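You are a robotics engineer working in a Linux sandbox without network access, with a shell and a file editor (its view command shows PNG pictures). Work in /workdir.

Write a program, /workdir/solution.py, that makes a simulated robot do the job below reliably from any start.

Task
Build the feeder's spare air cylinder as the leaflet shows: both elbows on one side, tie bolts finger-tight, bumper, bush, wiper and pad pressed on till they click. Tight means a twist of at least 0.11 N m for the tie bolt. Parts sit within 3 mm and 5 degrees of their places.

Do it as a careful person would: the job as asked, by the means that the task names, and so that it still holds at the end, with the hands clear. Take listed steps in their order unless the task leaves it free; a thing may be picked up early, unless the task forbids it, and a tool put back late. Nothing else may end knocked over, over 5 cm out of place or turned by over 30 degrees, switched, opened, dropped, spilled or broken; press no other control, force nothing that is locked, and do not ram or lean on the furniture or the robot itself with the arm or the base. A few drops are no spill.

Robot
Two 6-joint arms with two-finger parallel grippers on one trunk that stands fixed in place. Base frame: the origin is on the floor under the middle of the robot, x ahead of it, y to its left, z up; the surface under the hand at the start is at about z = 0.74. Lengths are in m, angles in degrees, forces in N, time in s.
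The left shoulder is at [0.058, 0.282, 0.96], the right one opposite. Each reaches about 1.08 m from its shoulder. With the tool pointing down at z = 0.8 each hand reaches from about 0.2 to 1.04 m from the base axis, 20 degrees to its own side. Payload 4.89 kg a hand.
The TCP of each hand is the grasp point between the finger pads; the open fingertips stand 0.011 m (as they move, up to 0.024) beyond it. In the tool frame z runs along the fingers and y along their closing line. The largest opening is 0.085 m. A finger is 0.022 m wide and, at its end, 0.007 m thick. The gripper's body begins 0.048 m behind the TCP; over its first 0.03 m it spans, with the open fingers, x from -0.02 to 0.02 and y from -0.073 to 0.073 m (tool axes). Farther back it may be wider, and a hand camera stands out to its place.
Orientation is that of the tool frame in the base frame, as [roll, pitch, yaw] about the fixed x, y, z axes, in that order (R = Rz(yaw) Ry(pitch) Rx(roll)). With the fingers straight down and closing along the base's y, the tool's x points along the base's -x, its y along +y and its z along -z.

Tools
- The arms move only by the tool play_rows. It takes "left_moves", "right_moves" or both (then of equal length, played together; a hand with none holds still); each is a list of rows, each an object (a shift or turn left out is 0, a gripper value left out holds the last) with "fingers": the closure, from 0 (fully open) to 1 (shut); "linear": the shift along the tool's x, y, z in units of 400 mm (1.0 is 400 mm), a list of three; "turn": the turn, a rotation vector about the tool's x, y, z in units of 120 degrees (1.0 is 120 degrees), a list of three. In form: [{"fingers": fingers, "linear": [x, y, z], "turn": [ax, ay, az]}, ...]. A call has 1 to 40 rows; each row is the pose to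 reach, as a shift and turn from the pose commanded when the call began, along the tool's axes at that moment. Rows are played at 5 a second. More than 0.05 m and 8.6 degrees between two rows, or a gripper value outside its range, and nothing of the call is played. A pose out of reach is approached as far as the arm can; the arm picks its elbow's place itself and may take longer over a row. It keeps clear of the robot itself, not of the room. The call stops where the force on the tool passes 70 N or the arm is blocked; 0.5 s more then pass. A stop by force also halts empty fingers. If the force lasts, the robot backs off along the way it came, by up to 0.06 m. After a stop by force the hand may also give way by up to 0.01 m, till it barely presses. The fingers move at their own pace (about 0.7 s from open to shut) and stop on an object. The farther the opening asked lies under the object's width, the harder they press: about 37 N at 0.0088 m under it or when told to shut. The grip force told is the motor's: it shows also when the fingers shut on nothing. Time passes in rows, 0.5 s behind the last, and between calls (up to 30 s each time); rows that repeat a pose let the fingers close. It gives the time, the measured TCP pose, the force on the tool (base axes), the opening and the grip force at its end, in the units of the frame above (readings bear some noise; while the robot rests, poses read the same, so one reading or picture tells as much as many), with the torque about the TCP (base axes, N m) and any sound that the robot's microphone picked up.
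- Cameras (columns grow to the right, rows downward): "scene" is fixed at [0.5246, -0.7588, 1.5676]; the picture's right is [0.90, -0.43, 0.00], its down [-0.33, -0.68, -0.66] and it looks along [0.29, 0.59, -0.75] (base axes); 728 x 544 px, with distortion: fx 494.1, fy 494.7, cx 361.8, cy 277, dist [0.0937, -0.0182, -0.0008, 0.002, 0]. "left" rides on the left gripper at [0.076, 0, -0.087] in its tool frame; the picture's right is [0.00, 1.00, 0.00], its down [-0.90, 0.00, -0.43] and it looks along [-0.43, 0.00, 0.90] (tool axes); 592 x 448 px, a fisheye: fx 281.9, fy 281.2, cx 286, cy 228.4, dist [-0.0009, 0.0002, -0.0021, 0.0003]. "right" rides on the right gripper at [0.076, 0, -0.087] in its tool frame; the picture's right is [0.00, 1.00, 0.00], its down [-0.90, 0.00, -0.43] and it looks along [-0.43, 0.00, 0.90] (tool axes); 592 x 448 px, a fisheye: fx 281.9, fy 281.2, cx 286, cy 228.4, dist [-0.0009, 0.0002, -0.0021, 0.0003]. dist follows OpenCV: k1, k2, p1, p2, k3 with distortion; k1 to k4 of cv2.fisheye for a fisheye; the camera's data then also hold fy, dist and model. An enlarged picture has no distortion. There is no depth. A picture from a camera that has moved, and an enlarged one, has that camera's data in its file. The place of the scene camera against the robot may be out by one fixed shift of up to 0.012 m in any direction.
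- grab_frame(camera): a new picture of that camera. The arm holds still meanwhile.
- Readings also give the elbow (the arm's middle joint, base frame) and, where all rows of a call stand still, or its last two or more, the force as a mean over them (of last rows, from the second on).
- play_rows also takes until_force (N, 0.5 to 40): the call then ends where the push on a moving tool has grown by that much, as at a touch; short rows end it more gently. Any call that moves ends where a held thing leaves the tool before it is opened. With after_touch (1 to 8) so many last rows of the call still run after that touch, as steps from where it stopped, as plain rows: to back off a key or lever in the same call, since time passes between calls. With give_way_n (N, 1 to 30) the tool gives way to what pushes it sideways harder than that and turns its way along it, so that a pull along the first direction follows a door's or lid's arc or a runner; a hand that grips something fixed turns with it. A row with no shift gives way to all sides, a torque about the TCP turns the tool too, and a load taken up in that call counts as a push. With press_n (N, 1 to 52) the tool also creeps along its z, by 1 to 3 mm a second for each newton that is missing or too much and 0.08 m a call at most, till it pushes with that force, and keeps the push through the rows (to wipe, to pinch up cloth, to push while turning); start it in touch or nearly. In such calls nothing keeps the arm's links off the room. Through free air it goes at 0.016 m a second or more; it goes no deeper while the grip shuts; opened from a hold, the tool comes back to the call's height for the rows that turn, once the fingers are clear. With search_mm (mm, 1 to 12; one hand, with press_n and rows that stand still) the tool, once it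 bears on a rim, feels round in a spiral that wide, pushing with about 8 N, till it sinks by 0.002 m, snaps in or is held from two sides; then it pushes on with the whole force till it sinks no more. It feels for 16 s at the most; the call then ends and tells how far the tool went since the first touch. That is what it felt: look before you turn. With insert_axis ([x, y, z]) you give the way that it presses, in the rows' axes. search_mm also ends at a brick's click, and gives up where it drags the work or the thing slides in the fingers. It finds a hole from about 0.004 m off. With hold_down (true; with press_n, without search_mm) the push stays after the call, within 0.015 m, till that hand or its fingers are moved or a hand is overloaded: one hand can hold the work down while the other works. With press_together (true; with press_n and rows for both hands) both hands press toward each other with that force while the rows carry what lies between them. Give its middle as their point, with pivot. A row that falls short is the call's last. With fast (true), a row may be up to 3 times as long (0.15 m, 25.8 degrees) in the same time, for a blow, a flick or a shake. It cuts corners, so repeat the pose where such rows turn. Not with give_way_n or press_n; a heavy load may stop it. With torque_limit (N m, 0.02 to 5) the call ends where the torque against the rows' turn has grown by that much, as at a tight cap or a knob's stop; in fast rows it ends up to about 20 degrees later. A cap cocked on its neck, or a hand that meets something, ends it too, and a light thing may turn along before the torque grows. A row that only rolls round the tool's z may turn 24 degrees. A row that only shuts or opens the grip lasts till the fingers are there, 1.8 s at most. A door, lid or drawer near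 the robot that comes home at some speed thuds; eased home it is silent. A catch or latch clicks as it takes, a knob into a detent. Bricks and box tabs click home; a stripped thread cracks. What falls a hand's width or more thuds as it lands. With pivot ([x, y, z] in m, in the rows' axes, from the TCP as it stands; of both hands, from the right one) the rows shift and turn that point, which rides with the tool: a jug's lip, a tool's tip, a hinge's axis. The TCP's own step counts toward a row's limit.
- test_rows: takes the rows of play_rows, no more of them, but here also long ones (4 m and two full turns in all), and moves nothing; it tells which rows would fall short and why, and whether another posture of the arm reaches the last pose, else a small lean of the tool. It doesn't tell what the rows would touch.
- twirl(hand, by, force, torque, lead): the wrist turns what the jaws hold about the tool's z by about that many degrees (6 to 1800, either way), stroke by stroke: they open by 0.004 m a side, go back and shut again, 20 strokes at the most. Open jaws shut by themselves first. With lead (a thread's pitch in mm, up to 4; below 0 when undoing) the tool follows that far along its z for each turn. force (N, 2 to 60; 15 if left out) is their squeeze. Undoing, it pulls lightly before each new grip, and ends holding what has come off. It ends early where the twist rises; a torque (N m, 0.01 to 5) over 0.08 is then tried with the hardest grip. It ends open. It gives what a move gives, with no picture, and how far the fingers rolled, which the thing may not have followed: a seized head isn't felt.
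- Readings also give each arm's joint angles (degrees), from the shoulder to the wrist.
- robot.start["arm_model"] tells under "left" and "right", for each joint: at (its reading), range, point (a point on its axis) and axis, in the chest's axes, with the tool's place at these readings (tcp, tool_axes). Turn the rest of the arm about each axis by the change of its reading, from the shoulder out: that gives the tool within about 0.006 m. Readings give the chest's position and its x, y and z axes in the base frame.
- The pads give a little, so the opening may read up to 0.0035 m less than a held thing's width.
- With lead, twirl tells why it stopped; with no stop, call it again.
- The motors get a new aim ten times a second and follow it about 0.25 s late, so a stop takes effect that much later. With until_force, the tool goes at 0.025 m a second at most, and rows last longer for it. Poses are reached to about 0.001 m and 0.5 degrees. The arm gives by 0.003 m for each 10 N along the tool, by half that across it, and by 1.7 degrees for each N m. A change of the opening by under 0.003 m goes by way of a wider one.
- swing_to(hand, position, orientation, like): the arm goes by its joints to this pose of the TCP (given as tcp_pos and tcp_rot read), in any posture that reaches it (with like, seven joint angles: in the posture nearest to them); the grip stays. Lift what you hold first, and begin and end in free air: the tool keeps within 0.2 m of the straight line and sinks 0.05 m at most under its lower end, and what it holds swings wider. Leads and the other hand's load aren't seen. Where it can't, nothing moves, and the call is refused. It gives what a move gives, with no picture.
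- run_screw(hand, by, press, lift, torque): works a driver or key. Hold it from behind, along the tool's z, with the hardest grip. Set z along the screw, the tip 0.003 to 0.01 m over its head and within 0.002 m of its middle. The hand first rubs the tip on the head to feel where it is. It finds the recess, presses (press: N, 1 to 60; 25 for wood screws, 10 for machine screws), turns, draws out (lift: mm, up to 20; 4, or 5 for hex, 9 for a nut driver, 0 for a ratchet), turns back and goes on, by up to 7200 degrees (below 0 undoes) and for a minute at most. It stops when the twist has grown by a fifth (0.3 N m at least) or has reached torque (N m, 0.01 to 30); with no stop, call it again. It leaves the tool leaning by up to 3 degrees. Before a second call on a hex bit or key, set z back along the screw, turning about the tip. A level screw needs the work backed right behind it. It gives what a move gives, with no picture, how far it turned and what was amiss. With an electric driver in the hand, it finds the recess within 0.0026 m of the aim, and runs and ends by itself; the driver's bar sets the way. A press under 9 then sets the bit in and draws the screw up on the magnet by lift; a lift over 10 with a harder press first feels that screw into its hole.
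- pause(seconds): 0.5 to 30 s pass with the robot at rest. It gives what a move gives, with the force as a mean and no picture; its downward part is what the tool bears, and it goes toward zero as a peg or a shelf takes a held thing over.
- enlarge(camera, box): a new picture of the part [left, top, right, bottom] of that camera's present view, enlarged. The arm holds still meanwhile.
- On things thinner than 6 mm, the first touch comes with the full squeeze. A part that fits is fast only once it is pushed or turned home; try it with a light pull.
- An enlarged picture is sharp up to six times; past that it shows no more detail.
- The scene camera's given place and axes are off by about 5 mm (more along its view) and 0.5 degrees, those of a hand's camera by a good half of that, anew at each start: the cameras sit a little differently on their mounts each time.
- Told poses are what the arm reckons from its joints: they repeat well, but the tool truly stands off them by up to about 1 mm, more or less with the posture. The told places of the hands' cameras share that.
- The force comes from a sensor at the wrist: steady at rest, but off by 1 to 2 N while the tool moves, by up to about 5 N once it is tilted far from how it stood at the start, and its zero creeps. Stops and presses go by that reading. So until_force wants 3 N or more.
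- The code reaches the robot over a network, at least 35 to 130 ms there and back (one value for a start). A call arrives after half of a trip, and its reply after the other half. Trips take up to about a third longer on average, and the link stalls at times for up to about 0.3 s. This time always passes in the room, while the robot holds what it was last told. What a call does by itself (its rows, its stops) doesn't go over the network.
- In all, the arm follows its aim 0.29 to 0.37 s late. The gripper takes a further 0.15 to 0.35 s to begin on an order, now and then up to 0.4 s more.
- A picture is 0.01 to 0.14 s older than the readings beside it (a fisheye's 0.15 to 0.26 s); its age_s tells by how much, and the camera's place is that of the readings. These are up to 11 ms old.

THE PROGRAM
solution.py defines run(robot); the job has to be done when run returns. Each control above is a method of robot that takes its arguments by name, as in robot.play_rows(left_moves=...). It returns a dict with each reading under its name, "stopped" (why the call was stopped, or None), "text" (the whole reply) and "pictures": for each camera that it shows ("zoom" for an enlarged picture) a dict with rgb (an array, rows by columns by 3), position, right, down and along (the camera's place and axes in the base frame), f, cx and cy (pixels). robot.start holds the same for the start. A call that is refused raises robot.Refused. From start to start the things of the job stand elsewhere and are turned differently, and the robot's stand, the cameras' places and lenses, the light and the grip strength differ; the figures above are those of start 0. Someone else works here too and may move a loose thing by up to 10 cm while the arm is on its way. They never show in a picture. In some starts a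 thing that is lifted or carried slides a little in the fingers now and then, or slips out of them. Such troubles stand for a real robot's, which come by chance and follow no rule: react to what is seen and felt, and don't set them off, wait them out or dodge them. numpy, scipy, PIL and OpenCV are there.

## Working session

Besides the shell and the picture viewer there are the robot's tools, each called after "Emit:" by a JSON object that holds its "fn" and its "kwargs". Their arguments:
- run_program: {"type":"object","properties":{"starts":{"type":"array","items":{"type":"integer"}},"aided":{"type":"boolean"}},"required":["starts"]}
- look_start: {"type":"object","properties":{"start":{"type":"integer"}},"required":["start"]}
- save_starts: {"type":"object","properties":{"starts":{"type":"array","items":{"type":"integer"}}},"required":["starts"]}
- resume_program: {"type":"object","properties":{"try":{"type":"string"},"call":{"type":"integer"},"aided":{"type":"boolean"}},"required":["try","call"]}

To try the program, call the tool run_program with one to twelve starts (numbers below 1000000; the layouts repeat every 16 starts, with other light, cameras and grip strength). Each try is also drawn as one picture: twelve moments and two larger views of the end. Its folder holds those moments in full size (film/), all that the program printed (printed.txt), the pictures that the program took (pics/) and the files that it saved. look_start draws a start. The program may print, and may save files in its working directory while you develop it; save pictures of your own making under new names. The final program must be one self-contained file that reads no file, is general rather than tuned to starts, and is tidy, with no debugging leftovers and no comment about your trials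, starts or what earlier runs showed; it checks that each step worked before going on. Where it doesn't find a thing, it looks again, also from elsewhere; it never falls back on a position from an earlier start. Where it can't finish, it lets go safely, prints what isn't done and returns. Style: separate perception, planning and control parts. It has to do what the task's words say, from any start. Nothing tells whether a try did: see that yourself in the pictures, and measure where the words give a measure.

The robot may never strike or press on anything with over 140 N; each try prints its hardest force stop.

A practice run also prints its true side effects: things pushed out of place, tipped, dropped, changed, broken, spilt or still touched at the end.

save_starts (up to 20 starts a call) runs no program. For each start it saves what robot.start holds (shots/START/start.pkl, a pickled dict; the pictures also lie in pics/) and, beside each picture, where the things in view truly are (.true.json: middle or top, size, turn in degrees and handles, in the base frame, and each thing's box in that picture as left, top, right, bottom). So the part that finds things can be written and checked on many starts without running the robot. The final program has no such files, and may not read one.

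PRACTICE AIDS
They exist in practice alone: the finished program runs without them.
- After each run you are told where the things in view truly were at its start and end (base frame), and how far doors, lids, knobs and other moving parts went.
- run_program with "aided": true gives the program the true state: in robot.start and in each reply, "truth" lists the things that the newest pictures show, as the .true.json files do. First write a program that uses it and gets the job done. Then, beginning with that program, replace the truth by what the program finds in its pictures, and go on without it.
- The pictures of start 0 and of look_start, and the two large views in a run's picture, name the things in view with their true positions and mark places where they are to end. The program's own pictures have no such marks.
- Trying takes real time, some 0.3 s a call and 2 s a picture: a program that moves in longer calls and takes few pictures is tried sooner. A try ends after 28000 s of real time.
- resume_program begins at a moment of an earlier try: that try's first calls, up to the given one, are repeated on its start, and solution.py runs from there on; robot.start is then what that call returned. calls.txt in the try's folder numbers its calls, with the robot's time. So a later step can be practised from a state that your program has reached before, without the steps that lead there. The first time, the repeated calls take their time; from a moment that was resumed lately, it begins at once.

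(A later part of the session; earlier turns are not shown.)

```bash
cd /workdir; sed -n 200,293p dev/b_shape.py; grep -n "^class \|^def \|    def " dev/d_fit.py dev/d1_top.py dev/d2_eyes.py; export OMP_NUM_THREADS=1; (timeout 400 python3 dev/f6.py 11 240 > /tmp/f6a.txt &) ; timeout 400 python3 dev/f6.py 12 240 > /tmp/f6b.txt; sleep 20; cat /tmp/f6a.txt /tmp/f6b.txt | cut -c1-200
```

```text
CAP = Part("front cap", Shape(
    [(12.4, 0), (23.6, 0), (24.6, 1), (24.6, 6), (16, 7), (16, 30), (16, 41.6), (15.6, 42), (12.4, 42), (11.4, 41),
     (11.4, 1)],
    boxes=[(-33, 33, -33, 33, 6, 30), (-62, -33, -6, 6, 12, 24), (-47, -37, -26, 0, 13, 23)],
    holes=[(x, y, 30, 3.8) for x, y in BOLT_PLACES]),
    Face("grey", 30, 12, sides=(66, 66)), 0, 66, 9, (45, 41, 49, 37), 149, 88)
BOLT_SHAPE = Shape([(0, 0), (2.95, 0), (2.95, 144), (7.5, 144), (7.5, 170), (2.7, 170), (2.7, 166), (0, 166)],
                   marks=[(2.95, 0), (2.95, 15.5)])
BOLTS = [Part(f"tie bolt {k + 1}", BOLT_SHAPE, Face("black", 170, 0, 7.5), 6, 15, 153, (0, 15, 25, 35, 45), 39, 140)
         for k in range(4)]
LYING_SHANK = Face("grey", 5, sides=(144, 6))
BUSH = Part("flanged bush", Shape(
    [(9.3, 0), (10.4, 0), (11, 0.6), (11, 20), (14.9, 20), (14.9, 28.4), (14.4, 29), (9.3, 29), (8.4, 28), (8.4, 1)]),
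    Face("brass", 29, 9, 14.7), 0, 30, 22, ANY_TILT, 171, 66, True)
WIPER = Part("blue wiper", ring_shape(8.3, 14.5, 8), Face("blue", 8, 9, 14.5), 18, 29, 2.2, ANY_TILT, 200, 37, True)
PAD = Part("red pusher pad", Shape(
    [(9.4, 0), (13, 0), (13, 10.5), (20, 10.5), (20, 20), (18, 22), (0, 22), (0, 10), (8.4, 10), (8.4, 1)]),
    Face("red", 22, 0, 19), 0, 40, 9, ANY_TILT, 227, 10, True)

LEAFLET_ORDER = [SEAL, CUSHION, ROD, RING, BUMPER, TUBE, BARREL, CAP, *BOLTS, BUSH, WIPER, PAD]
CLICKED_BENEATH = {TUBE: [BUMPER], WIPER: [BUSH], PAD: [BUSH, WIPER]}


def fingertip(opening):
    """How far the fingertips stand beyond the TCP."""
    return np.sqrt(0.0572 ** 2 - (opening / 2 - 0.0055) ** 2) - 0.0329


class Gripper:
    """The fingers and their links at one opening, as boxes in the tool frame."""

    def __init__(self, opening, margin=0.0):
        w, tip = opening / 2, fingertip(opening)
        finger = np.array([[(-0.011, 0.011), (w, w + 0.0075), (tip - 0.038, tip)],
                           [(-0.011, 0.011), (w + 0.007, w + 0.014), (tip - 0.042, tip - 0.006)],
                           [(-0.0195, 0.0195), (w, w + 0.032), (tip - 0.058, tip - 0.039)],
                           [(-0.0195, 0.0195), (0.5 * w + 0.005, 0.061 + 0.3 * w), (-0.055, tip - 0.058)],
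                           [(-0.0195, 0.0195), (-0.001, 0.065 + 0.2 * w), (-0.1, -0.048)]])
        other = finger.copy()
        other[:, 1] = -finger[:, 1, ::-1]
        self.boxes = np.vstack([finger, other]) + np.array([-margin, margin])

    def contains(self, points):
        return in_boxes(points, self.boxes)


class Bench:
    """The map: what is known of the bench and of the things on it."""

    WALL_GAP = 0.018

    def __init__(self, height):
        self.height = height
        self.edges = np.array([(0.3, 1.2), (-0.6, 0.6)])
        self.clutter = np.zeros((0, 3))
        self.places = {}
        self.fitted = set()

    @property
    def fixture(self):
        return self.places[FIXTURE]

    @property
    def wall(self):
        return self.edges[1, 1] + self.WALL_GAP

    def loose(self):
        return [thing for thing in self.places if thing is not FIXTURE and thing not in self.fitted]

    def bodies(self, *without):
        return [(thing.shape, frame) for thing, frame in self.places.items() if thing not in without]

    def points(self, *without):
        return np.vstack([self.clutter] + [frame.to_world(shape.skin) for shape, frame in self.bodies(*without)])

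    def seat(self, part):
        x, y = BOLT_PLACES[BOLTS.index(part)] if part in BOLTS else (0, 0)
        return self.fixture @ upright(np.array([x, y, part.seat]) * MM)

    def enter_fitted(self, part):
        self.places[part] = self.seat(part)
        self.fitted.add(part)

    def threaded(self, part, frame):
        """Whether the part, at that frame, is on the assembly."""
        x, y, z = self.seat(part).to_local(frame.p) / MM
        return np.hypot(x, y) < 8 and -5 < z < part.entry + 2 and frame.lean < 20

    def seated(self, part, frame):
        x, y, z = self.seat(part).to_local(frame.p)
        return np.linalg.norm([x, y, max(z, 0.0)]) < 3 * MM and frame.lean < 4.5

    def on_peg(self, frame):
        return frame.lean < 4 and abs(frame.p[2] - self.height - SEAL.foot * MM) < 3 * MM
dev/d_fit.py:7:class Camera:
dev/d_fit.py:10:    def __init__(self, picture, frame):
dev/d_fit.py:17:    def project(self, points):
dev/d_fit.py:32:    def within(self, pixels, border=4):
dev/d_fit.py:39:def told_frame(picture):
dev/d_fit.py:60:def likeness(hues, colour, slack=0.0):
dev/d_fit.py:67:def edge_field(tones, floor):
dev/d_fit.py:74:class View(Camera):
dev/d_fit.py:77:    def __init__(self, picture, hand, frame, gripper):
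dev/d_fit.py:85:    def bench_colour(self, height):
dev/d_fit.py:91:    def balance(self, teal):
dev/d_fit.py:95:    def colour_share(self, points, colour, others=(), slack=0.0):
dev/d_fit.py:102:    def elbow_contrast(self, thing, frame):
dev/d_fit.py:112:    def sample(self, image, pixels):
dev/d_fit.py:117:    def pixels_per_metre(self, point):
dev/d_fit.py:120:    def sees(self, points, bodies=()):
dev/d_fit.py:135:class Outline:
dev/d_fit.py:138:    def __init__(self, view, shape, frame, others=()):
dev/d_fit.py:145:    def __len__(self):
dev/d_fit.py:148:    def pixels(self, frame):
dev/d_fit.py:151:    def drawn(self, frame):
dev/d_fit.py:156:    def doubled(self, normals):
dev/d_fit.py:161:    def crossings(self, pixels, normals, reach):
dev/d_fit.py:176:    def best_shift(self, frame, reach):
dev/d_fit.py:188:    def matches(self, frame, reach, shift=0.0):
dev/d_fit.py:197:def fit_edges(views, shape, frames_of, spread, reach, others=(), start=None):
dev/d_fit.py:224:        def misfit(trial):
dev/d_fit.py:250:class Sighting:
dev/d_fit.py:257:    def score(self):
dev/d_fit.py:260:    def unless_beaten(self, other):
dev/d_fit.py:264:def measure(views, shape, guesses, spread, reach, others=()):
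dev/d_fit.py:274:        def frames_of(values):
dev/d_fit.py:285:def attitudes(part):
dev/d_fit.py:296:def rough_fits(views, part, spot, others):
dev/d_fit.py:322:def agreement(views, shape, frame, others):
dev/d_fit.py:332:def measure_fallen(views, part, spot, bench):
dev/d1_top.py:3:class TopView:
dev/d1_top.py:10:    def __init__(self, views, height):
dev/d1_top.py:17:    def _open_part(view):
dev/d1_top.py:26:    def _lay(image, pixels):
dev/d1_top.py:29:    def place(self, column, row, rise=0.0):
dev/d1_top.py:33:    def _planes(self, rise):
dev/d1_top.py:41:    def layers(self, rise, colour):
dev/d1_top.py:49:    def _stencils(self, face, heading):
dev/d1_top.py:60:    def candidates(self, face, foot, area):
dev/d1_top.py:74:def peaks(scores, least=0.0):
dev/d1_top.py:80:def disc(diameter):
dev/d1_top.py:85:class Survey:
dev/d1_top.py:88:    def __init__(self, views, bench):
dev/d1_top.py:93:    def _views_of(self, frame):
dev/d1_top.py:97:    def _under(self, thing, frame, margin):
dev/d1_top.py:103:    def _turned_to_elbow(self, thing, frame):
dev/d1_top.py:108:    def _options(self, thing, foot, area):
dev/d1_top.py:117:    def _taken(self, thing, frame):
dev/d1_top.py:126:    def _enter(self, options):
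dev/d1_top.py:131:    def _enter_bolts(self):
dev/d1_top.py:145:    def _blocked(self):
dev/d1_top.py:152:    def enter_surroundings(self):
dev/d1_top.py:171:    def enter_all(self):
dev/d1_top.py:186:    def hints(self, earlier, part):
dev/d1_top.py:202:    def refine(self):
dev/d2_eyes.py:3:def leanings(frame, *angles):
dev/d2_eyes.py:9:class Eyes:
dev/d2_eyes.py:12:    def __init__(self, robot, bench):
dev/d2_eyes.py:17:    def _view(self, arm, picture):
dev/d2_eyes.py:25:    def wide(self, arm):
dev/d2_eyes.py:29:    def close_up(self, arm, shape, frame, margin, heights=(-1, 1)):
dev/d2_eyes.py:43:    def calibrate(self, hand, views):
dev/d2_eyes.py:45:        def fixture(values):
dev/d2_eyes.py:48:        def frames_of(values):
dev/d2_eyes.py:58:    def missing(self, view):
dev/d2_eyes.py:69:    def _doubted(self, view, part, sighting):
dev/d2_eyes.py:75:    def standing(self, arm, part):
dev/d2_eyes.py:93:    def around(self, arm, part, spot):
dev/d2_eyes.py:98:    def in_hand(self, arm):
dev/d2_eyes.py:114:    def bolt_hole(self, arm, view):
dev/d2_eyes.py:121:    def at_seat(self, arm, part):
039_start45 tie bolt 1 88 [ 0.666 -0.153] head -48 near 32 bolt holder clutter 208 []
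039_start45 tie bolt 2 88 [0.534 0.074] head 58 near 28 front cap clutter 288 []
039_start55 flanged bush 180 [ 0.979 -0.325] head -147 near 30 bolt holder clutter 129 []
039_start75 tie bolt 1 88 [0.834 0.036] head 75 near 155 fixture clutter 18 []
039_start44 tie bolt 4 88 [ 0.855 -0.272] head -23 near 30 bolt holder clutter 165 []
039_start57 barrel 90 [ 0.88  -0.296] head -135 near 42 bolt holder clutter 141 []
039_start45 red pusher pad 56 [ 0.941 -0.126] head 146 near 188 bolt holder clutter 80 []
039_start45 tie bolt 1 88 [ 0.751 -0.032] head -68 near 21 bolt holder clutter 93 []
039_start46 tie bolt 1 88 [ 0.966 -0.085] head 73 near 112 bolt holder clutter 29 []
039_start48 piston rod 96 [0.931 0.073] head -82 near 106 piston stand clutter 43 []
039_start58 tie bolt 3 88 [ 0.715 -0.185] head 103 near 32 bolt holder clutter 247 []
039_start54 piston rod 96 [0.99  0.328] head -140 near 182 white stop tube clutter 72 []
039_start57 tie bolt 3 88 [ 0.697 -0.189] head -93 near 48 bolt holder clutter 340 []
039_start55 tie bolt 2 88 [ 1.031 -0.175] head -71 near 29 flanged bush clutter 33 []
039_start57 tie bolt 4 88 [0.839 0.038] head -103 near 12 fixture clutter 162 []
total 110
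039_start54 piston rod 96 [ 0.746 -0.137] head -104 near 25 fixture clutter 178 []
039_start46 red pusher pad 56 [ 0.924 -0.103] head 113 near 67 bolt holder clutter 66 []
039_start75 tie bolt 1 88 [ 0.844 -0.176] head -20 near 95 bolt holder clutter 10 []
039_start63 tie bolt 4 88 [ 0.952 -0.193] head -83 near 24 bolt holder clutter 112 []
039_start46 red pusher pad 56 [ 0.91  -0.093] head 121 near 55 bolt holder clutter 71 []
039_start46 tie bolt 1 88 [ 0.795 -0.229] head -33 near 32 bolt holder clutter 216 []
039_start63 tie bolt 3 88 [ 0.956 -0.39 ] head -23 near 28 red pusher pad clutter 87 []
039_start63 red pusher pad 180 [ 1.02  -0.123] head 166 near 92 bolt holder clutter 44 []
039_start49 tie bolt 1 88 [ 0.969 -0.008] head 88 near 138 fixture clutter 43 []
039_start63 red pusher pad 56 [ 1.017 -0.127] head -14 near 88 bolt holder clutter 47 []
039_start54 white stop tube 90 [0.754 0.06 ] head 117 near 17 barrel clutter 161 []
039_start63 flanged bush 79 [ 1.042 -0.171] head 136 near 113 bolt holder clutter 22 []
039_start45 red pusher pad 56 [ 0.692 -0.263] head -1 near 30 bolt holder clutter 160 []
039_start58 tie bolt 1 88 [0.689 0.056] head -135 near 23 fixture clutter 253 []
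039_start63 tie bolt 3 88 [ 0.922 -0.079] head 146 near 42 fixture clutter 142 []
total 121
```

```bash
cd /workdir; sed -n 1,58p dev/d1_top.py; sed -n 85,209p dev/d1_top.py
```

```text
class TopView:
    """Wide pictures laid over one another on level planes; columns run along x and rows along y."""

    CELL = 2 * MM
    CORNER = np.array([0.27, -0.76])
    SIZE = (496, 784)

    def __init__(self, views, height):
        self.views, self.height = views, height
        self.masks = [self._open_part(view) for view in views]
        self.bare = np.max([likeness(self._lay(view.hues, pixels), "teal") * (weight > 0.1)
                            for view, pixels, weight in self._planes(0.0)], axis=0) > 0.5

    @staticmethod
    def _open_part(view):
        mask = view.within(np.dstack(np.meshgrid(*map(np.arange, view.size)))).astype(np.uint8)
        gripper, tool = view.gripper
        for box in gripper.boxes:
            corners = view.project(tool.to_world(box_surface(box, 0.01)))
            cv2.fillConvexPoly(mask, cv2.convexHull(corners.astype(np.int32)), 0)
        return cv2.erode(mask, np.ones((7, 7), np.uint8)).astype(np.float32)

    @staticmethod
    def _lay(image, pixels):
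        return cv2.remap(image, pixels, None, cv2.INTER_LINEAR)

    def place(self, column, row, rise=0.0):
        x, y = self.CORNER[0] + self.CELL * column, self.CORNER[1] + self.CELL * row
        return np.stack([x, y, 0 * x + self.height + rise], -1)

    def _planes(self, rise):
        """For each view: where the cells of a plane lie in it, and how well it sees them."""
        coarse = self.place(*np.meshgrid(*(np.arange(3.5, size, 8) for size in self.SIZE)), rise)
        for view, mask in zip(self.views, self.masks):
            pixels = cv2.resize(view.project(coarse).astype(np.float32), self.SIZE)
            steepness = cv2.resize(unit(view.frame.p - coarse)[..., 2].astype(np.float32) ** 5, self.SIZE)
            yield view, pixels, self._lay(mask, pixels) * steepness

    def layers(self, rise, colour):
        """The colour's likeness and the edge field on a plane, as means over the views."""
        total, weights = 0, 0.02
        for view, pixels, weight in self._planes(rise):
            layers = [self._lay(likeness(view.hues, colour), pixels), edge_field(self._lay(view.tones, pixels), 3)]
            total, weights = total + np.dstack(layers) * weight[..., None], weights + weight
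        return cv2.split(total / weights[..., None])

    def _stencils(self, face, heading):
        half = int(face.size * MM / self.CELL) + 6
        fine = np.arange(-3 * half - 1, 3 * half + 2) * self.CELL / MM / 3
        x, y = np.einsum("ji,jkl->ikl", about_z(heading)[:2, :2], np.meshgrid(fine, fine))
        cover = cv2.resize(face.covers(x, y).astype(np.float32), (2 * half + 1,) * 2, interpolation=cv2.INTER_AREA)
        beside = cv2.dilate(cover, np.ones((9, 9))) - cv2.dilate(cover, np.ones((3, 3)))
        gy, gx = np.gradient(cv2.GaussianBlur(cover, (0, 0), 0.6))
        slope = np.hypot(gx, gy) + 1e-6
        return (cover / cover.sum() - 0.5 * beside / beside.sum(),
                (gx * gx - gy * gy) / slope / slope.sum(), 2 * gx * gy / slope / slope.sum())
class Survey:
    """Finds the things on the bench in a set of wide pictures, and enters them in its map."""

    def __init__(self, views, bench):
        self.views, self.bench = views, bench
        self.top = TopView(views, bench.height)
        self.cells = self.top.place(*np.meshgrid(*map(np.arange, TopView.SIZE)))

    def _views_of(self, frame):
        steepest = sorted(self.views, key=lambda view: -unit(view.frame.p - frame.p)[2])
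        return steepest[:2] + [view for view in steepest[2:] if unit(view.frame.p - frame.p)[2] > 0.7]

    def _under(self, thing, frame, margin):
        cover = np.zeros(self.cells.shape[:2], np.uint8)
        skin = (frame.to_world(thing.shape.skin)[:, :2] - TopView.CORNER) / TopView.CELL
        cv2.fillConvexPoly(cover, cv2.convexHull(skin.round().astype(np.int32)), 1)
        return cv2.dilate(cover, disc(2 * margin)) > 0

    def _turned_to_elbow(self, thing, frame):
        views, turns = self._views_of(frame), (0, 180) if thing is FIXTURE else (0, 90, 180, 270)
        return max((frame @ upright([0, 0, 0], turn) for turn in turns),
                   key=lambda turned: sum(view.elbow_contrast(thing, turned) for view in views))

    def _options(self, thing, foot, area):
        """Where the thing may stand, as (quality, thing, frame)."""
        for score, frame in self.top.candidates(thing.face, foot * MM, area):
            if thing in (FIXTURE, CAP):
                frame = self._turned_to_elbow(thing, frame)
            sighting = measure(self._views_of(frame), thing.shape, [frame], STANDING, 0)
            if sighting.support > 0.33 and score * sighting.support > 0.075:
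                yield score * sighting.support, thing, sighting.frame

    def _taken(self, thing, frame):
        """Whether something else is known to stand there."""
        for other, place in self.bench.places.items():
            if abs(place.p[2] - frame.p[2]) < 4 * MM:
                for face, offset in ((other.face, place.to_local(frame.p)), (thing.face, frame.to_local(place.p))):
                    if replace(face, inner=0).covers(*offset[:2] / MM):
                        return True
        return False

    def _enter(self, options):
        for _, thing, frame in sorted(options, key=lambda option: -option[0]):
            if thing not in self.bench.places and not self._taken(thing, frame):
                self.bench.places[thing] = frame

    def _enter_bolts(self):
        wanted = [bolt for bolt in BOLTS if bolt not in self.bench.places]
        holder, sightings = self.bench.places[HOLDER], []
        for along in HOLDER_HOLES:
            hole = upright(holder.to_world(np.array([along, 0, BOLTS[0].foot]) * MM))
            sighting = measure(self._views_of(hole), BOLT_SHAPE, [hole], LEANING, 0.006, [(HOLDER.shape, holder)])
            head = sighting.frame.to_world(BOLTS[0].face.points())
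            shares = [share for share in (view.colour_share(head, "teal") for view in self._views_of(hole)) if share is not None]
            if sighting.support > 0.4 and shares and np.mean(shares) < 0.5 and sighting.frame.lean < 6:
                sightings.append(sighting)
        sightings = sorted(sightings, key=lambda sighting: -sighting.support)[:len(wanted)]
        for bolt, sighting in zip(wanted, sorted(sightings, key=lambda sighting: -sighting.frame.p[1])):
            self.bench.places[bolt] = sighting.frame

    def _blocked(self):
        """The cells that are not bare bench, and those of them that belong to something bulky."""
        blocked = cv2.morphologyEx((~self.top.bare).astype(np.uint8), cv2.MORPH_OPEN, disc(0.008))
        blocked = cv2.morphologyEx(blocked, cv2.MORPH_CLOSE, disc(0.02))
        blocked[self._under(FIXTURE, self.bench.fixture, 0.01)] = 0
        return blocked, cv2.morphologyEx(blocked, cv2.MORPH_OPEN, disc(0.125))

    def enter_surroundings(self):
        """The bench's edges, and points on the bulky things: the leaflet slopes back, the rest is upright."""
        blocked, bulky = self._blocked()
        columns, rows = (np.nonzero(self.top.bare.sum(axis) > 100)[0][[0, -1]] for axis in (0, 1))
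        self.bench.edges = self.top.place(columns, rows)[:, :2].T
        clutter = cv2.dilate(bulky, disc(0.06)) & blocked
        for thing, frame in self.bench.places.items():
            clutter[self._under(thing, frame, 0.012) & (bulky == 0)] = 0
        clutter = cv2.dilate(cv2.morphologyEx(clutter, cv2.MORPH_OPEN, disc(0.02)), disc(0.012))
        depth = cv2.distanceTransform(clutter, cv2.DIST_L2, 3) * TopView.CELL
        white = cv2.blur((self.top.layers(0.0, "grey")[0] - 0.4) * clutter, (45, 45)) > 0
        heights = np.where(white, np.minimum(0.008 + 2 * TopView.CELL * np.cumsum(clutter, axis=1), 0.275), 0.15)
        chosen = np.zeros_like(white)
        chosen[rows[0] + 12:rows[1] - 12:5, columns[0]:columns[1] - 12:5] = True
        chosen &= (clutter > 0) & (depth < 0.16) & (self.cells[..., 0] > self.bench.fixture.p[0])
        rim = chosen & (depth < 0.013)
        self.bench.clutter = np.vstack([self.cells[chosen] + heights[chosen, None] * UP] + [
            self.cells[rim & (heights > rise)] + rise * UP for rise in np.arange(0.005, 0.275, 0.015)])

    def enter_all(self):
        """Looks for every thing that has no place in the map yet."""
        if FIXTURE not in self.bench.places:
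            self._enter(self._options(FIXTURE, 0, 1))
            if FIXTURE not in self.bench.places:
                return
        _, bulky = self._blocked()
        for things in (RACKS, LEAFLET_ORDER):
            wanted = [thing for thing in things if thing not in self.bench.places and thing not in BOLTS]
            self._enter(option for thing in wanted for foot in {thing.foot, 0}
                        for option in self._options(thing, foot, 1 - bulky))
        if HOLDER in self.bench.places:
            self._enter_bolts()
        self.enter_surroundings()

    def hints(self, earlier, part):
        """Where the part may lie, likeliest first: at patches of its colour that an earlier survey did not show."""
        rise, blur = part.shape.radius, 0.4 * part.shape.bulk / TopView.CELL
        area = in_boxes(self.cells[..., :2], [self.bench.edges + [0.015, -0.015]]) * (1.0 - earlier._blocked()[1])
        for thing, frame in self.bench.places.items():
            if isinstance(thing, Part) and thing is not part:
                area[self._under(thing, frame, 0.012 if thing in self.bench.fitted else 0.002)] = 0
        now, then = (cv2.GaussianBlur(survey.top.layers(rise, part.face.colour)[0], (0, 0), blur) for survey in (self, earlier))
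        gain, was_bare = now - cv2.dilate(then, disc(0.01)), cv2.blur(earlier.top.bare * 1.0, (9, 9))
        scores = (gain - cv2.GaussianBlur(np.maximum(gain, 0), (0, 0), 3 * blur)) * (0.6 + 0.4 * was_bare) * area
        spots = [self.top.place(column, row, rise) for _, row, column in peaks(scores)[:8]]
        if part in BOLTS:
            shanks = self.top.candidates(LYING_SHANK, 0, area * was_bare)[:2]
            spots[2:2] = [shank.to_world(np.array([end, 0, rise])) for _, shank in shanks for end in (-0.085, 0.085)]
        return spots

    def refine(self):
        """Measures the loose things again, as after the cameras have been calibrated."""
        for thing in self.bench.loose():
            frame = self.bench.places[thing]
            spread = LEANING if thing in BOLTS else STANDING
            sighting = measure(self._views_of(frame), thing.shape, [frame], spread, 0.008, self.bench.bodies(thing))
            if sighting.support > 0.45:
                self.bench.places[thing] = sighting.frame
```

```bash
cd /workdir; sed -n 262,345p dev/d_fit.py; sed -n 56,129p dev/d2_eyes.py
```

```text
def measure(views, shape, guesses, spread, reach, others=()):
    """The frame near one of the guesses, likeliest first, that fits the views best.

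    A last value lets the thing look a little nearer or farther than it is.
    """
    spread = np.r_[np.array(spread[:3]) * MM, np.radians(spread[3:]), 1.3 * MM]
    sightings = []
    for guess in guesses:
        sights = [unit(view.frame.p - guess.to_world(0.8 * shape.height * UP)) for view in views]

        def frames_of(values):
            return [guess.nudged(values[:6]).shifted(values[6] * sight) for sight in sights]

        step, *shares = fit_edges(views, shape, frames_of, spread, reach, others)
        sightings.append(Sighting(guess.nudged(step[:6]), *(shares if abs(step[6]) < 8 * MM else [0.0])))
        sightings[-1].depth = step[6] #DEV
        if sightings[-1].score > 0.8:
            break
    return sightings[0].unless_beaten(max(sightings, key=lambda sighting: sighting.score))


def attitudes(part):
    """Turns that cover all the ways in which a fallen part may lie."""
    if part is CAP:
        angles = [(heading, lean, spin) for heading in range(0, 360, 15) for lean in (0, 90, 180)
                  for spin in range(0, 360 if lean == 90 else 1, 90)]
    else:
        angles = [(heading, lean, 0) for lean in range(0, 91 if part.shape.reversible else 181, 15)
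                  for heading in np.linspace(0, 360, int(24 * np.sin(np.radians(lean))) + 1, endpoint=False)]
    return Rotation.from_euler("ZYZ", angles, degrees=True).as_matrix()


def rough_fits(views, part, spot, others):
    """Frames near the spot at which the stout portion of the part matches the views, best first."""
    shape, turns = part.shape.portion(0.015), attitudes(part)
    cell, reach = shape.bulk / 14, 0.012 + 0.4 * shape.bulk
    hearts = spot + np.moveaxis(np.mgrid[-reach:reach:cell, -reach:reach:cell, -shape.radius:0.025:cell], 0, -1)
    scores = np.zeros((len(turns), *hearts.shape[:3]), np.float32)
    for view in views:
        shrink = 1 / (cell * view.pixels_per_metre(spot))
        tones = cv2.resize(view.tones, None, fx=2 * shrink, fy=2 * shrink, interpolation=cv2.INTER_AREA)
        field = cv2.split(cv2.pyrDown(edge_field(tones, 3)))
        places = view.project(hearts) * shrink
        weight = view.sees(hearts[::5, ::5, ::5].reshape(-1, 3), others).mean()
        for turn, score in zip(turns, scores):
            frame = Frame(spot - turn @ shape.heart, turn)
            outline = Outline(view, shape, frame)
            pixels, normals = outline.drawn(frame)
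            offsets = np.round((pixels - view.project(spot)) * shrink).astype(int)
            half = np.abs(offsets).max(initial=1)
            stencil = np.zeros((2 * half + 1, 2 * half + 1, 2), np.float32)
            np.add.at(stencil, tuple(offsets.T[::-1] + half), outline.doubled(normals) / (len(outline) + 30))
            score += weight * view.sample(sum(map(cv2.filter2D, field, (-1, -1), cv2.split(stencil))), places)
    scores = scores.reshape(len(turns), -1)
    return [Frame(hearts.reshape(-1, 3)[scores[k].argmax()] - turns[k] @ shape.heart, turns[k])
            for k in np.argsort(-scores.max(1))[:6]]


def agreement(views, shape, frame, others):
    """How well the edges in the views run along the outline of the shape at that frame; about 0 by chance."""
    total, weight = 0.0, 100.0
    for outline in filter(len, (Outline(view, shape, frame, others) for view in views)):
        pixels, normals = outline.drawn(frame)
        total += (outline.view.sample(edge_field(outline.view.tones, 3), pixels) * outline.doubled(normals)).sum()
        weight += np.linalg.norm(outline.doubled(normals), axis=1).sum()
    return total / weight


def measure_fallen(views, part, spot, bench):
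    """The frame at which the part lies near the spot, whichever way up; None if it is not there."""
    others, best = bench.bodies(part), (0.3, None)
    for frame in rough_fits(views, part, spot, others):
        for beyond in (0.015, 0.02, 0.06, 1.0):
            frame = measure(views, part.shape.portion(beyond), [frame], FALLEN, 0.002, others).frame
        if part.shape.levels(frame)[0] > bench.height - 3 * MM:
            best = max(best, (agreement(views, part.shape, frame, others), frame), key=lambda found: found[0])
    frame = best[1]
    if frame and part.shape.reversible and frame.lean > 90:
        frame = frame.nudged([0, 0, part.shape.height, np.pi, 0, 0])
    if frame and frame.lean < 3:
        return upright(frame.p, frame.heading)
    return frame if part is CAP else frame and downhill(frame)
        return Sighting(fixture(values), support)

    def missing(self, view):
        """The loose things in whose places on the map the view shows bare bench."""
        gone = []
        for thing in self.bench.loose():
            frame = self.bench.places[thing]
            if thing not in BOLTS and unit(view.frame.p - frame.p)[2] > 0.7 and frame.lean < 4:
                bare = view.colour_share(frame.to_world(thing.face.points()), "teal", self.bench.bodies(thing))
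                if (bare or 0.0) > (0.2 if thing in RACKS else 0.65):
                    gone.append(thing)
        return gone

    def _doubted(self, view, part, sighting):
        """The sighting, with no support left if the part's colour is not there, however lit."""
        points = sighting.frame.to_world(part.face.points())
        share = view.colour_share(points, part.face.colour, self.bench.bodies(part), (0.5, 0.5, 1 if part.face.colour == "black" else 6))
        return sighting if share is None or share > 0.1 else Sighting(sighting.frame, 0.0)

    def standing(self, arm, part):
        """Measures a part near where the map has it."""
        frame, others = self.bench.places[part], self.bench.bodies(part)
        view = self.close_up(arm, part.shape, frame, 0.012)
        if frame.lean > TOPPLED:
            return measure([view], part.shape, [frame], UPRIGHT if frame.lean > OVERTURNED else LYING, 0.008, others)
        foot = min(self.bench.height + np.array([0, part.foot, part.seat]) * MM, key=lambda z: abs(z - frame.p[2]))
        if abs(foot - frame.p[2]) > 3 * MM and frame.lean < 4 and not self.bench.threaded(part, frame):
            foot = frame.p[2]
        level = upright(np.r_[frame.to_world(part.face.height * MM * UP)[:2], foot], frame.heading)
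        if part in BOLTS:
            best = measure([view], part.shape, [frame, level], LEANING, 0.008, others)
        else:
            best = measure([view], part.shape, [level], UPRIGHT, 0.01, others)
        if best.support < 0.7 or frame.lean > 4 or abs(foot - frame.p[2]) > 3 * MM:
            best = best.unless_beaten(measure([view], part.shape, leanings(frame, 8, 22), ANYHOW, 0.008, others))
        return self._doubted(view, part, best)

    def around(self, arm, part, spot):
        """An enlarged picture that shows the part, however it lies, if it is near the spot."""
        ball = block_shape(*[2 * part.shape.bulk / MM] * 3)
        return self.close_up(arm, ball, upright(spot - part.shape.bulk * UP), 0.012 + 0.3 * part.shape.height)

    def in_hand(self, arm):
        """Measures the held part, which may have slid or swung in the fingers; gives the view of its foot too."""
        part, held, tool = arm.part, arm.held, arm.tool
        grip = part.grip * MM + arm.grasp.offset[2]
        ends = [(grip - 0.01, grip + 0.03), (0, 0.026)] if part.slender else [(-1, 1)]
        views = [self.close_up(arm, part.shape, held, 0.012, heights) for heights in ends]
        pivot, step = held.to_world(grip * UP), min(6.0, np.degrees(0.004 / max(grip, MM)))
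        slides = np.arange(0, min(part.shape.height - grip + 0.002, 0.025), 0.006)
        slips = sorted(((slide, k) for slide in slides for k in range(-6, 7)), key=lambda slip: slip[0] / 0.006 + abs(slip[1]))
        guesses = [held.swung(pivot, tool.R[:, 1], k * step).shifted(-slide * UP) for slide, k in slips]
        best = measure(views, part.shape, guesses, GRIPPED, 0.004, self.bench.bodies())
        sight, rise = best.frame.p - views[0].frame.p, best.frame.p[2] - held.p[2]
        if abs(rise / unit(sight)[2]) < 1.5 * MM:
            best.frame = best.frame.shifted(-sight * rise / sight[2])
        return best, views[-1]

    def bolt_hole(self, arm, view):
        """How far the cap's hole for the held bolt lies beside the bolt's seat."""
        cap, seat = self.bench.seat(CAP), self.bench.seat(arm.part)
        others = self.bench.bodies(CAP) + [(BOLT_SHAPE, arm.held)]
        sighting = measure([view], CAP.shape, [cap], UPRIGHT, 0.003, others)
        return (sighting.frame.to_world(cap.to_local(seat.p)) - seat.p) * [1, 1, 0] * (sighting.support > 0.6)

    def at_seat(self, arm, part):
        """Measures a part that has been let go on the assembly."""
        seat, others = self.bench.seat(part), self.bench.bodies(part)
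        view = self.close_up(arm, part.shape, seat, 0.015)
        best = measure([view], part.shape, [seat], SEATED, 0.002, others)
        if best.support < 0.75 or not self.bench.seated(part, best.frame):
            angle = min(10.0, np.degrees(0.005 / part.shape.height))
            best = best.unless_beaten(measure([view], part.shape, leanings(seat.shifted(0.005 * UP), angle), ANYHOW, 0.008, others))
        return self._doubted(view, part, best)
```

```bash
cd /workdir; cp -r dev /tmp/dev_047; cat dev/ed.py; cat dev/lib.py | head -30; grep -n "\.holds(\|\.width" dev/{d_fit,d1_top,d2_eyes,f_ctrl,g_job}.py | cut -c1-170; cat dev/mkx.py dev/x4.py
```

```text
def sub(p,old,new,n=1):
    p='/workdir/dev/'+p+'.py'; s=open(p).read()
    assert s.count(old)==n,(p,s.count(old),old[:60]); open(p,'w').write(s.replace(old,new))
def between(p,a,b,new):
    p='/workdir/dev/'+p+'.py'; s=open(p).read(); i=s.index(a); j=s.index(b,i) if b else len(s)
    open(p,'w').write(s[:i]+new+s[j:])
import pickle,sys,glob,json,time
for f in 'a_model b_shape d_fit d1_top d2_eyes e_plan f_ctrl g_job rec dbg'.split(): exec(open(f'/workdir/dev/{f}.py').read())
def load(run):
    return {l['n']:l for l in pickle.load(open(glob.glob(f'/workdir/runs/{run}*/log.pkl')[0],'rb'))}
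def toolof(l,h): return Frame(np.array(l['readings'][h+'_tcp_pos']),Rotation.from_euler('xyz',l['readings'][h+'_tcp_rot'],degrees=True).as_matrix())
def viewof(l,mounts):
    p=dict(l,rgb=cv2.imdecode(l['jpg'],1)); h=l['cam']; tool=toolof(l,h)
    fr=Frame(tool.to_world(CAMERA_PLACE),told_frame(p).R).nudged(mounts[h])
    return View(p,h,fr,(Gripper(l['readings'][h+'_opening'],0.7*MM),tool)),tool
Z6={h:np.zeros(6) for h in HANDS}
def truths(L):
    T={}
    for l in L.values():
        for t in l.get('truth') or []: T[(t['name'],round(t['centre'][1],2) if t['name']=='tie bolt' else 0)]=t
    out={}; k=0
    for (n,_),t in T.items():
        c=np.array(t['centre']); c[2]=t['foot_top_z'][0]
        if n=='tie bolt': k+=1; n=f'tie bolt {k}'
        out[n]=(upright(c,t['yaw']+90)@upright([0.0145,0,0]) if n=='front cap' else upright(c,t['yaw']),t)
    return out
dev/f_ctrl.py:73:        return -0.0045 < self.opening - part.width * MM < 0.002 and self.reading("finger_force") > 3
dev/f_ctrl.py:96:            if self.part and not self.holds(self.part):
dev/f_ctrl.py:135:        self.set_opening((part.width - 1 - 8.8 * LIGHT_GRIP / self.squeeze) * MM)
dev/f_ctrl.py:189:        if not self.holds(part):
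dev/f_ctrl.py:200:        self.set_opening(opening or part.width * MM + 0.008)
dev/f_ctrl.py:279:        held = self.holds(bolt)
dev/g_job.py:281:            self.use(arm.hand).tamp(on_top, max(part.width - 14, 20) * MM, [12, 18])
dev/g_job.py:296:            if arm.holds(part):
# mkx.py : writes x4_plan.py from a dict start->parts
import pickle,sys
plan=eval(sys.argv[1]); out={}
for n,v in plan.items():
    s=pickle.load(open(f'/workdir/shots/{n}/start.pkl','rb')); out[round(s['pictures']['scene']['f'],1),round(s['pictures']['scene']['position'][0],2)]=v
open('/workdir/dev/x4_plan.py','w').write(f'\n\nDROPS={out!r}\nSEED={sys.argv[2] if len(sys.argv)>2 else 0}\n')


_insert = Job.insert
_todo = []
def _ins(s, arm, seat, anew):
    part = arm.part
    if part in _todo:
        _todo.remove(part); rng = s.rng
        goal = arm.model.within_reach(arm.carrying(seat.shifted((part.entry * MM + HOVER) * UP)), 0.004)
        path = s.planner.route(arm.hand, arm.aim, goal, arm.opening, (part.shape, arm.hold))
        k = int(rng.integers(1, max(len(path) - 2, 2)))
        path = path + path[-1:] * 3
        arm.play(path[:k])
        tip = rng.uniform(3, 9) * rng.choice([-1, 1])
        poses = [p.swung(p.p, p.R[:, 1], tip * (i + 1)) for i, p in enumerate(path[k:k + 3])]
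        steps = [arm.aim.inverse() @ p for p in poses]
        rows = [dict(linear=(q.p / 0.4).tolist(), turn=(Rotation.from_matrix(q.R).as_rotvec(degrees=True) / 120).tolist(), fingers=float(max(0, 1 - (arm.opening + 0.012) / 0.085))) for q in steps]
        arm.call('play_rows', **{arm.hand + '_moves': rows}, fast=True); arm.aim = arm.tool
        arm.set_opening(0)
        arm.robot.note('DROP', part.name, arm.tool.p)
        raise Trouble(f"the {part.name} was dropped by the harness")
    return _insert(s, arm, seat, anew)
Job.insert = _ins
def _build(s):
    pics = s.eyes.robot.start['pictures']
    names = DROPS[round(pics['scene']['f'], 1), round(pics['scene']['position'][0], 2)].split()
    _todo.extend(eval(n) for n in names)
    s.rng = np.random.default_rng(int(abs(pics['scene']['position'][0]) * 1e4) + SEED)
    s.prepare()
    for part in LEAFLET_ORDER:
        try: s.fit(part)
        except Trouble as t:
            print('GAVE UP', t)
            if part in (ROD, BARREL, CAP, BUSH): return
    if PAD in s.bench.fitted:
        for p in (BUSH, WIPER):
            s.ears.begin_step()
            try: s.press_again(p, PAD)
            except Trouble as t: print('press_again', t)
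            print('pressed again', p.name, s.ears.clicks, s.ears.pops)
Job.build = _build
Job.ATTEMPTS = 5
```

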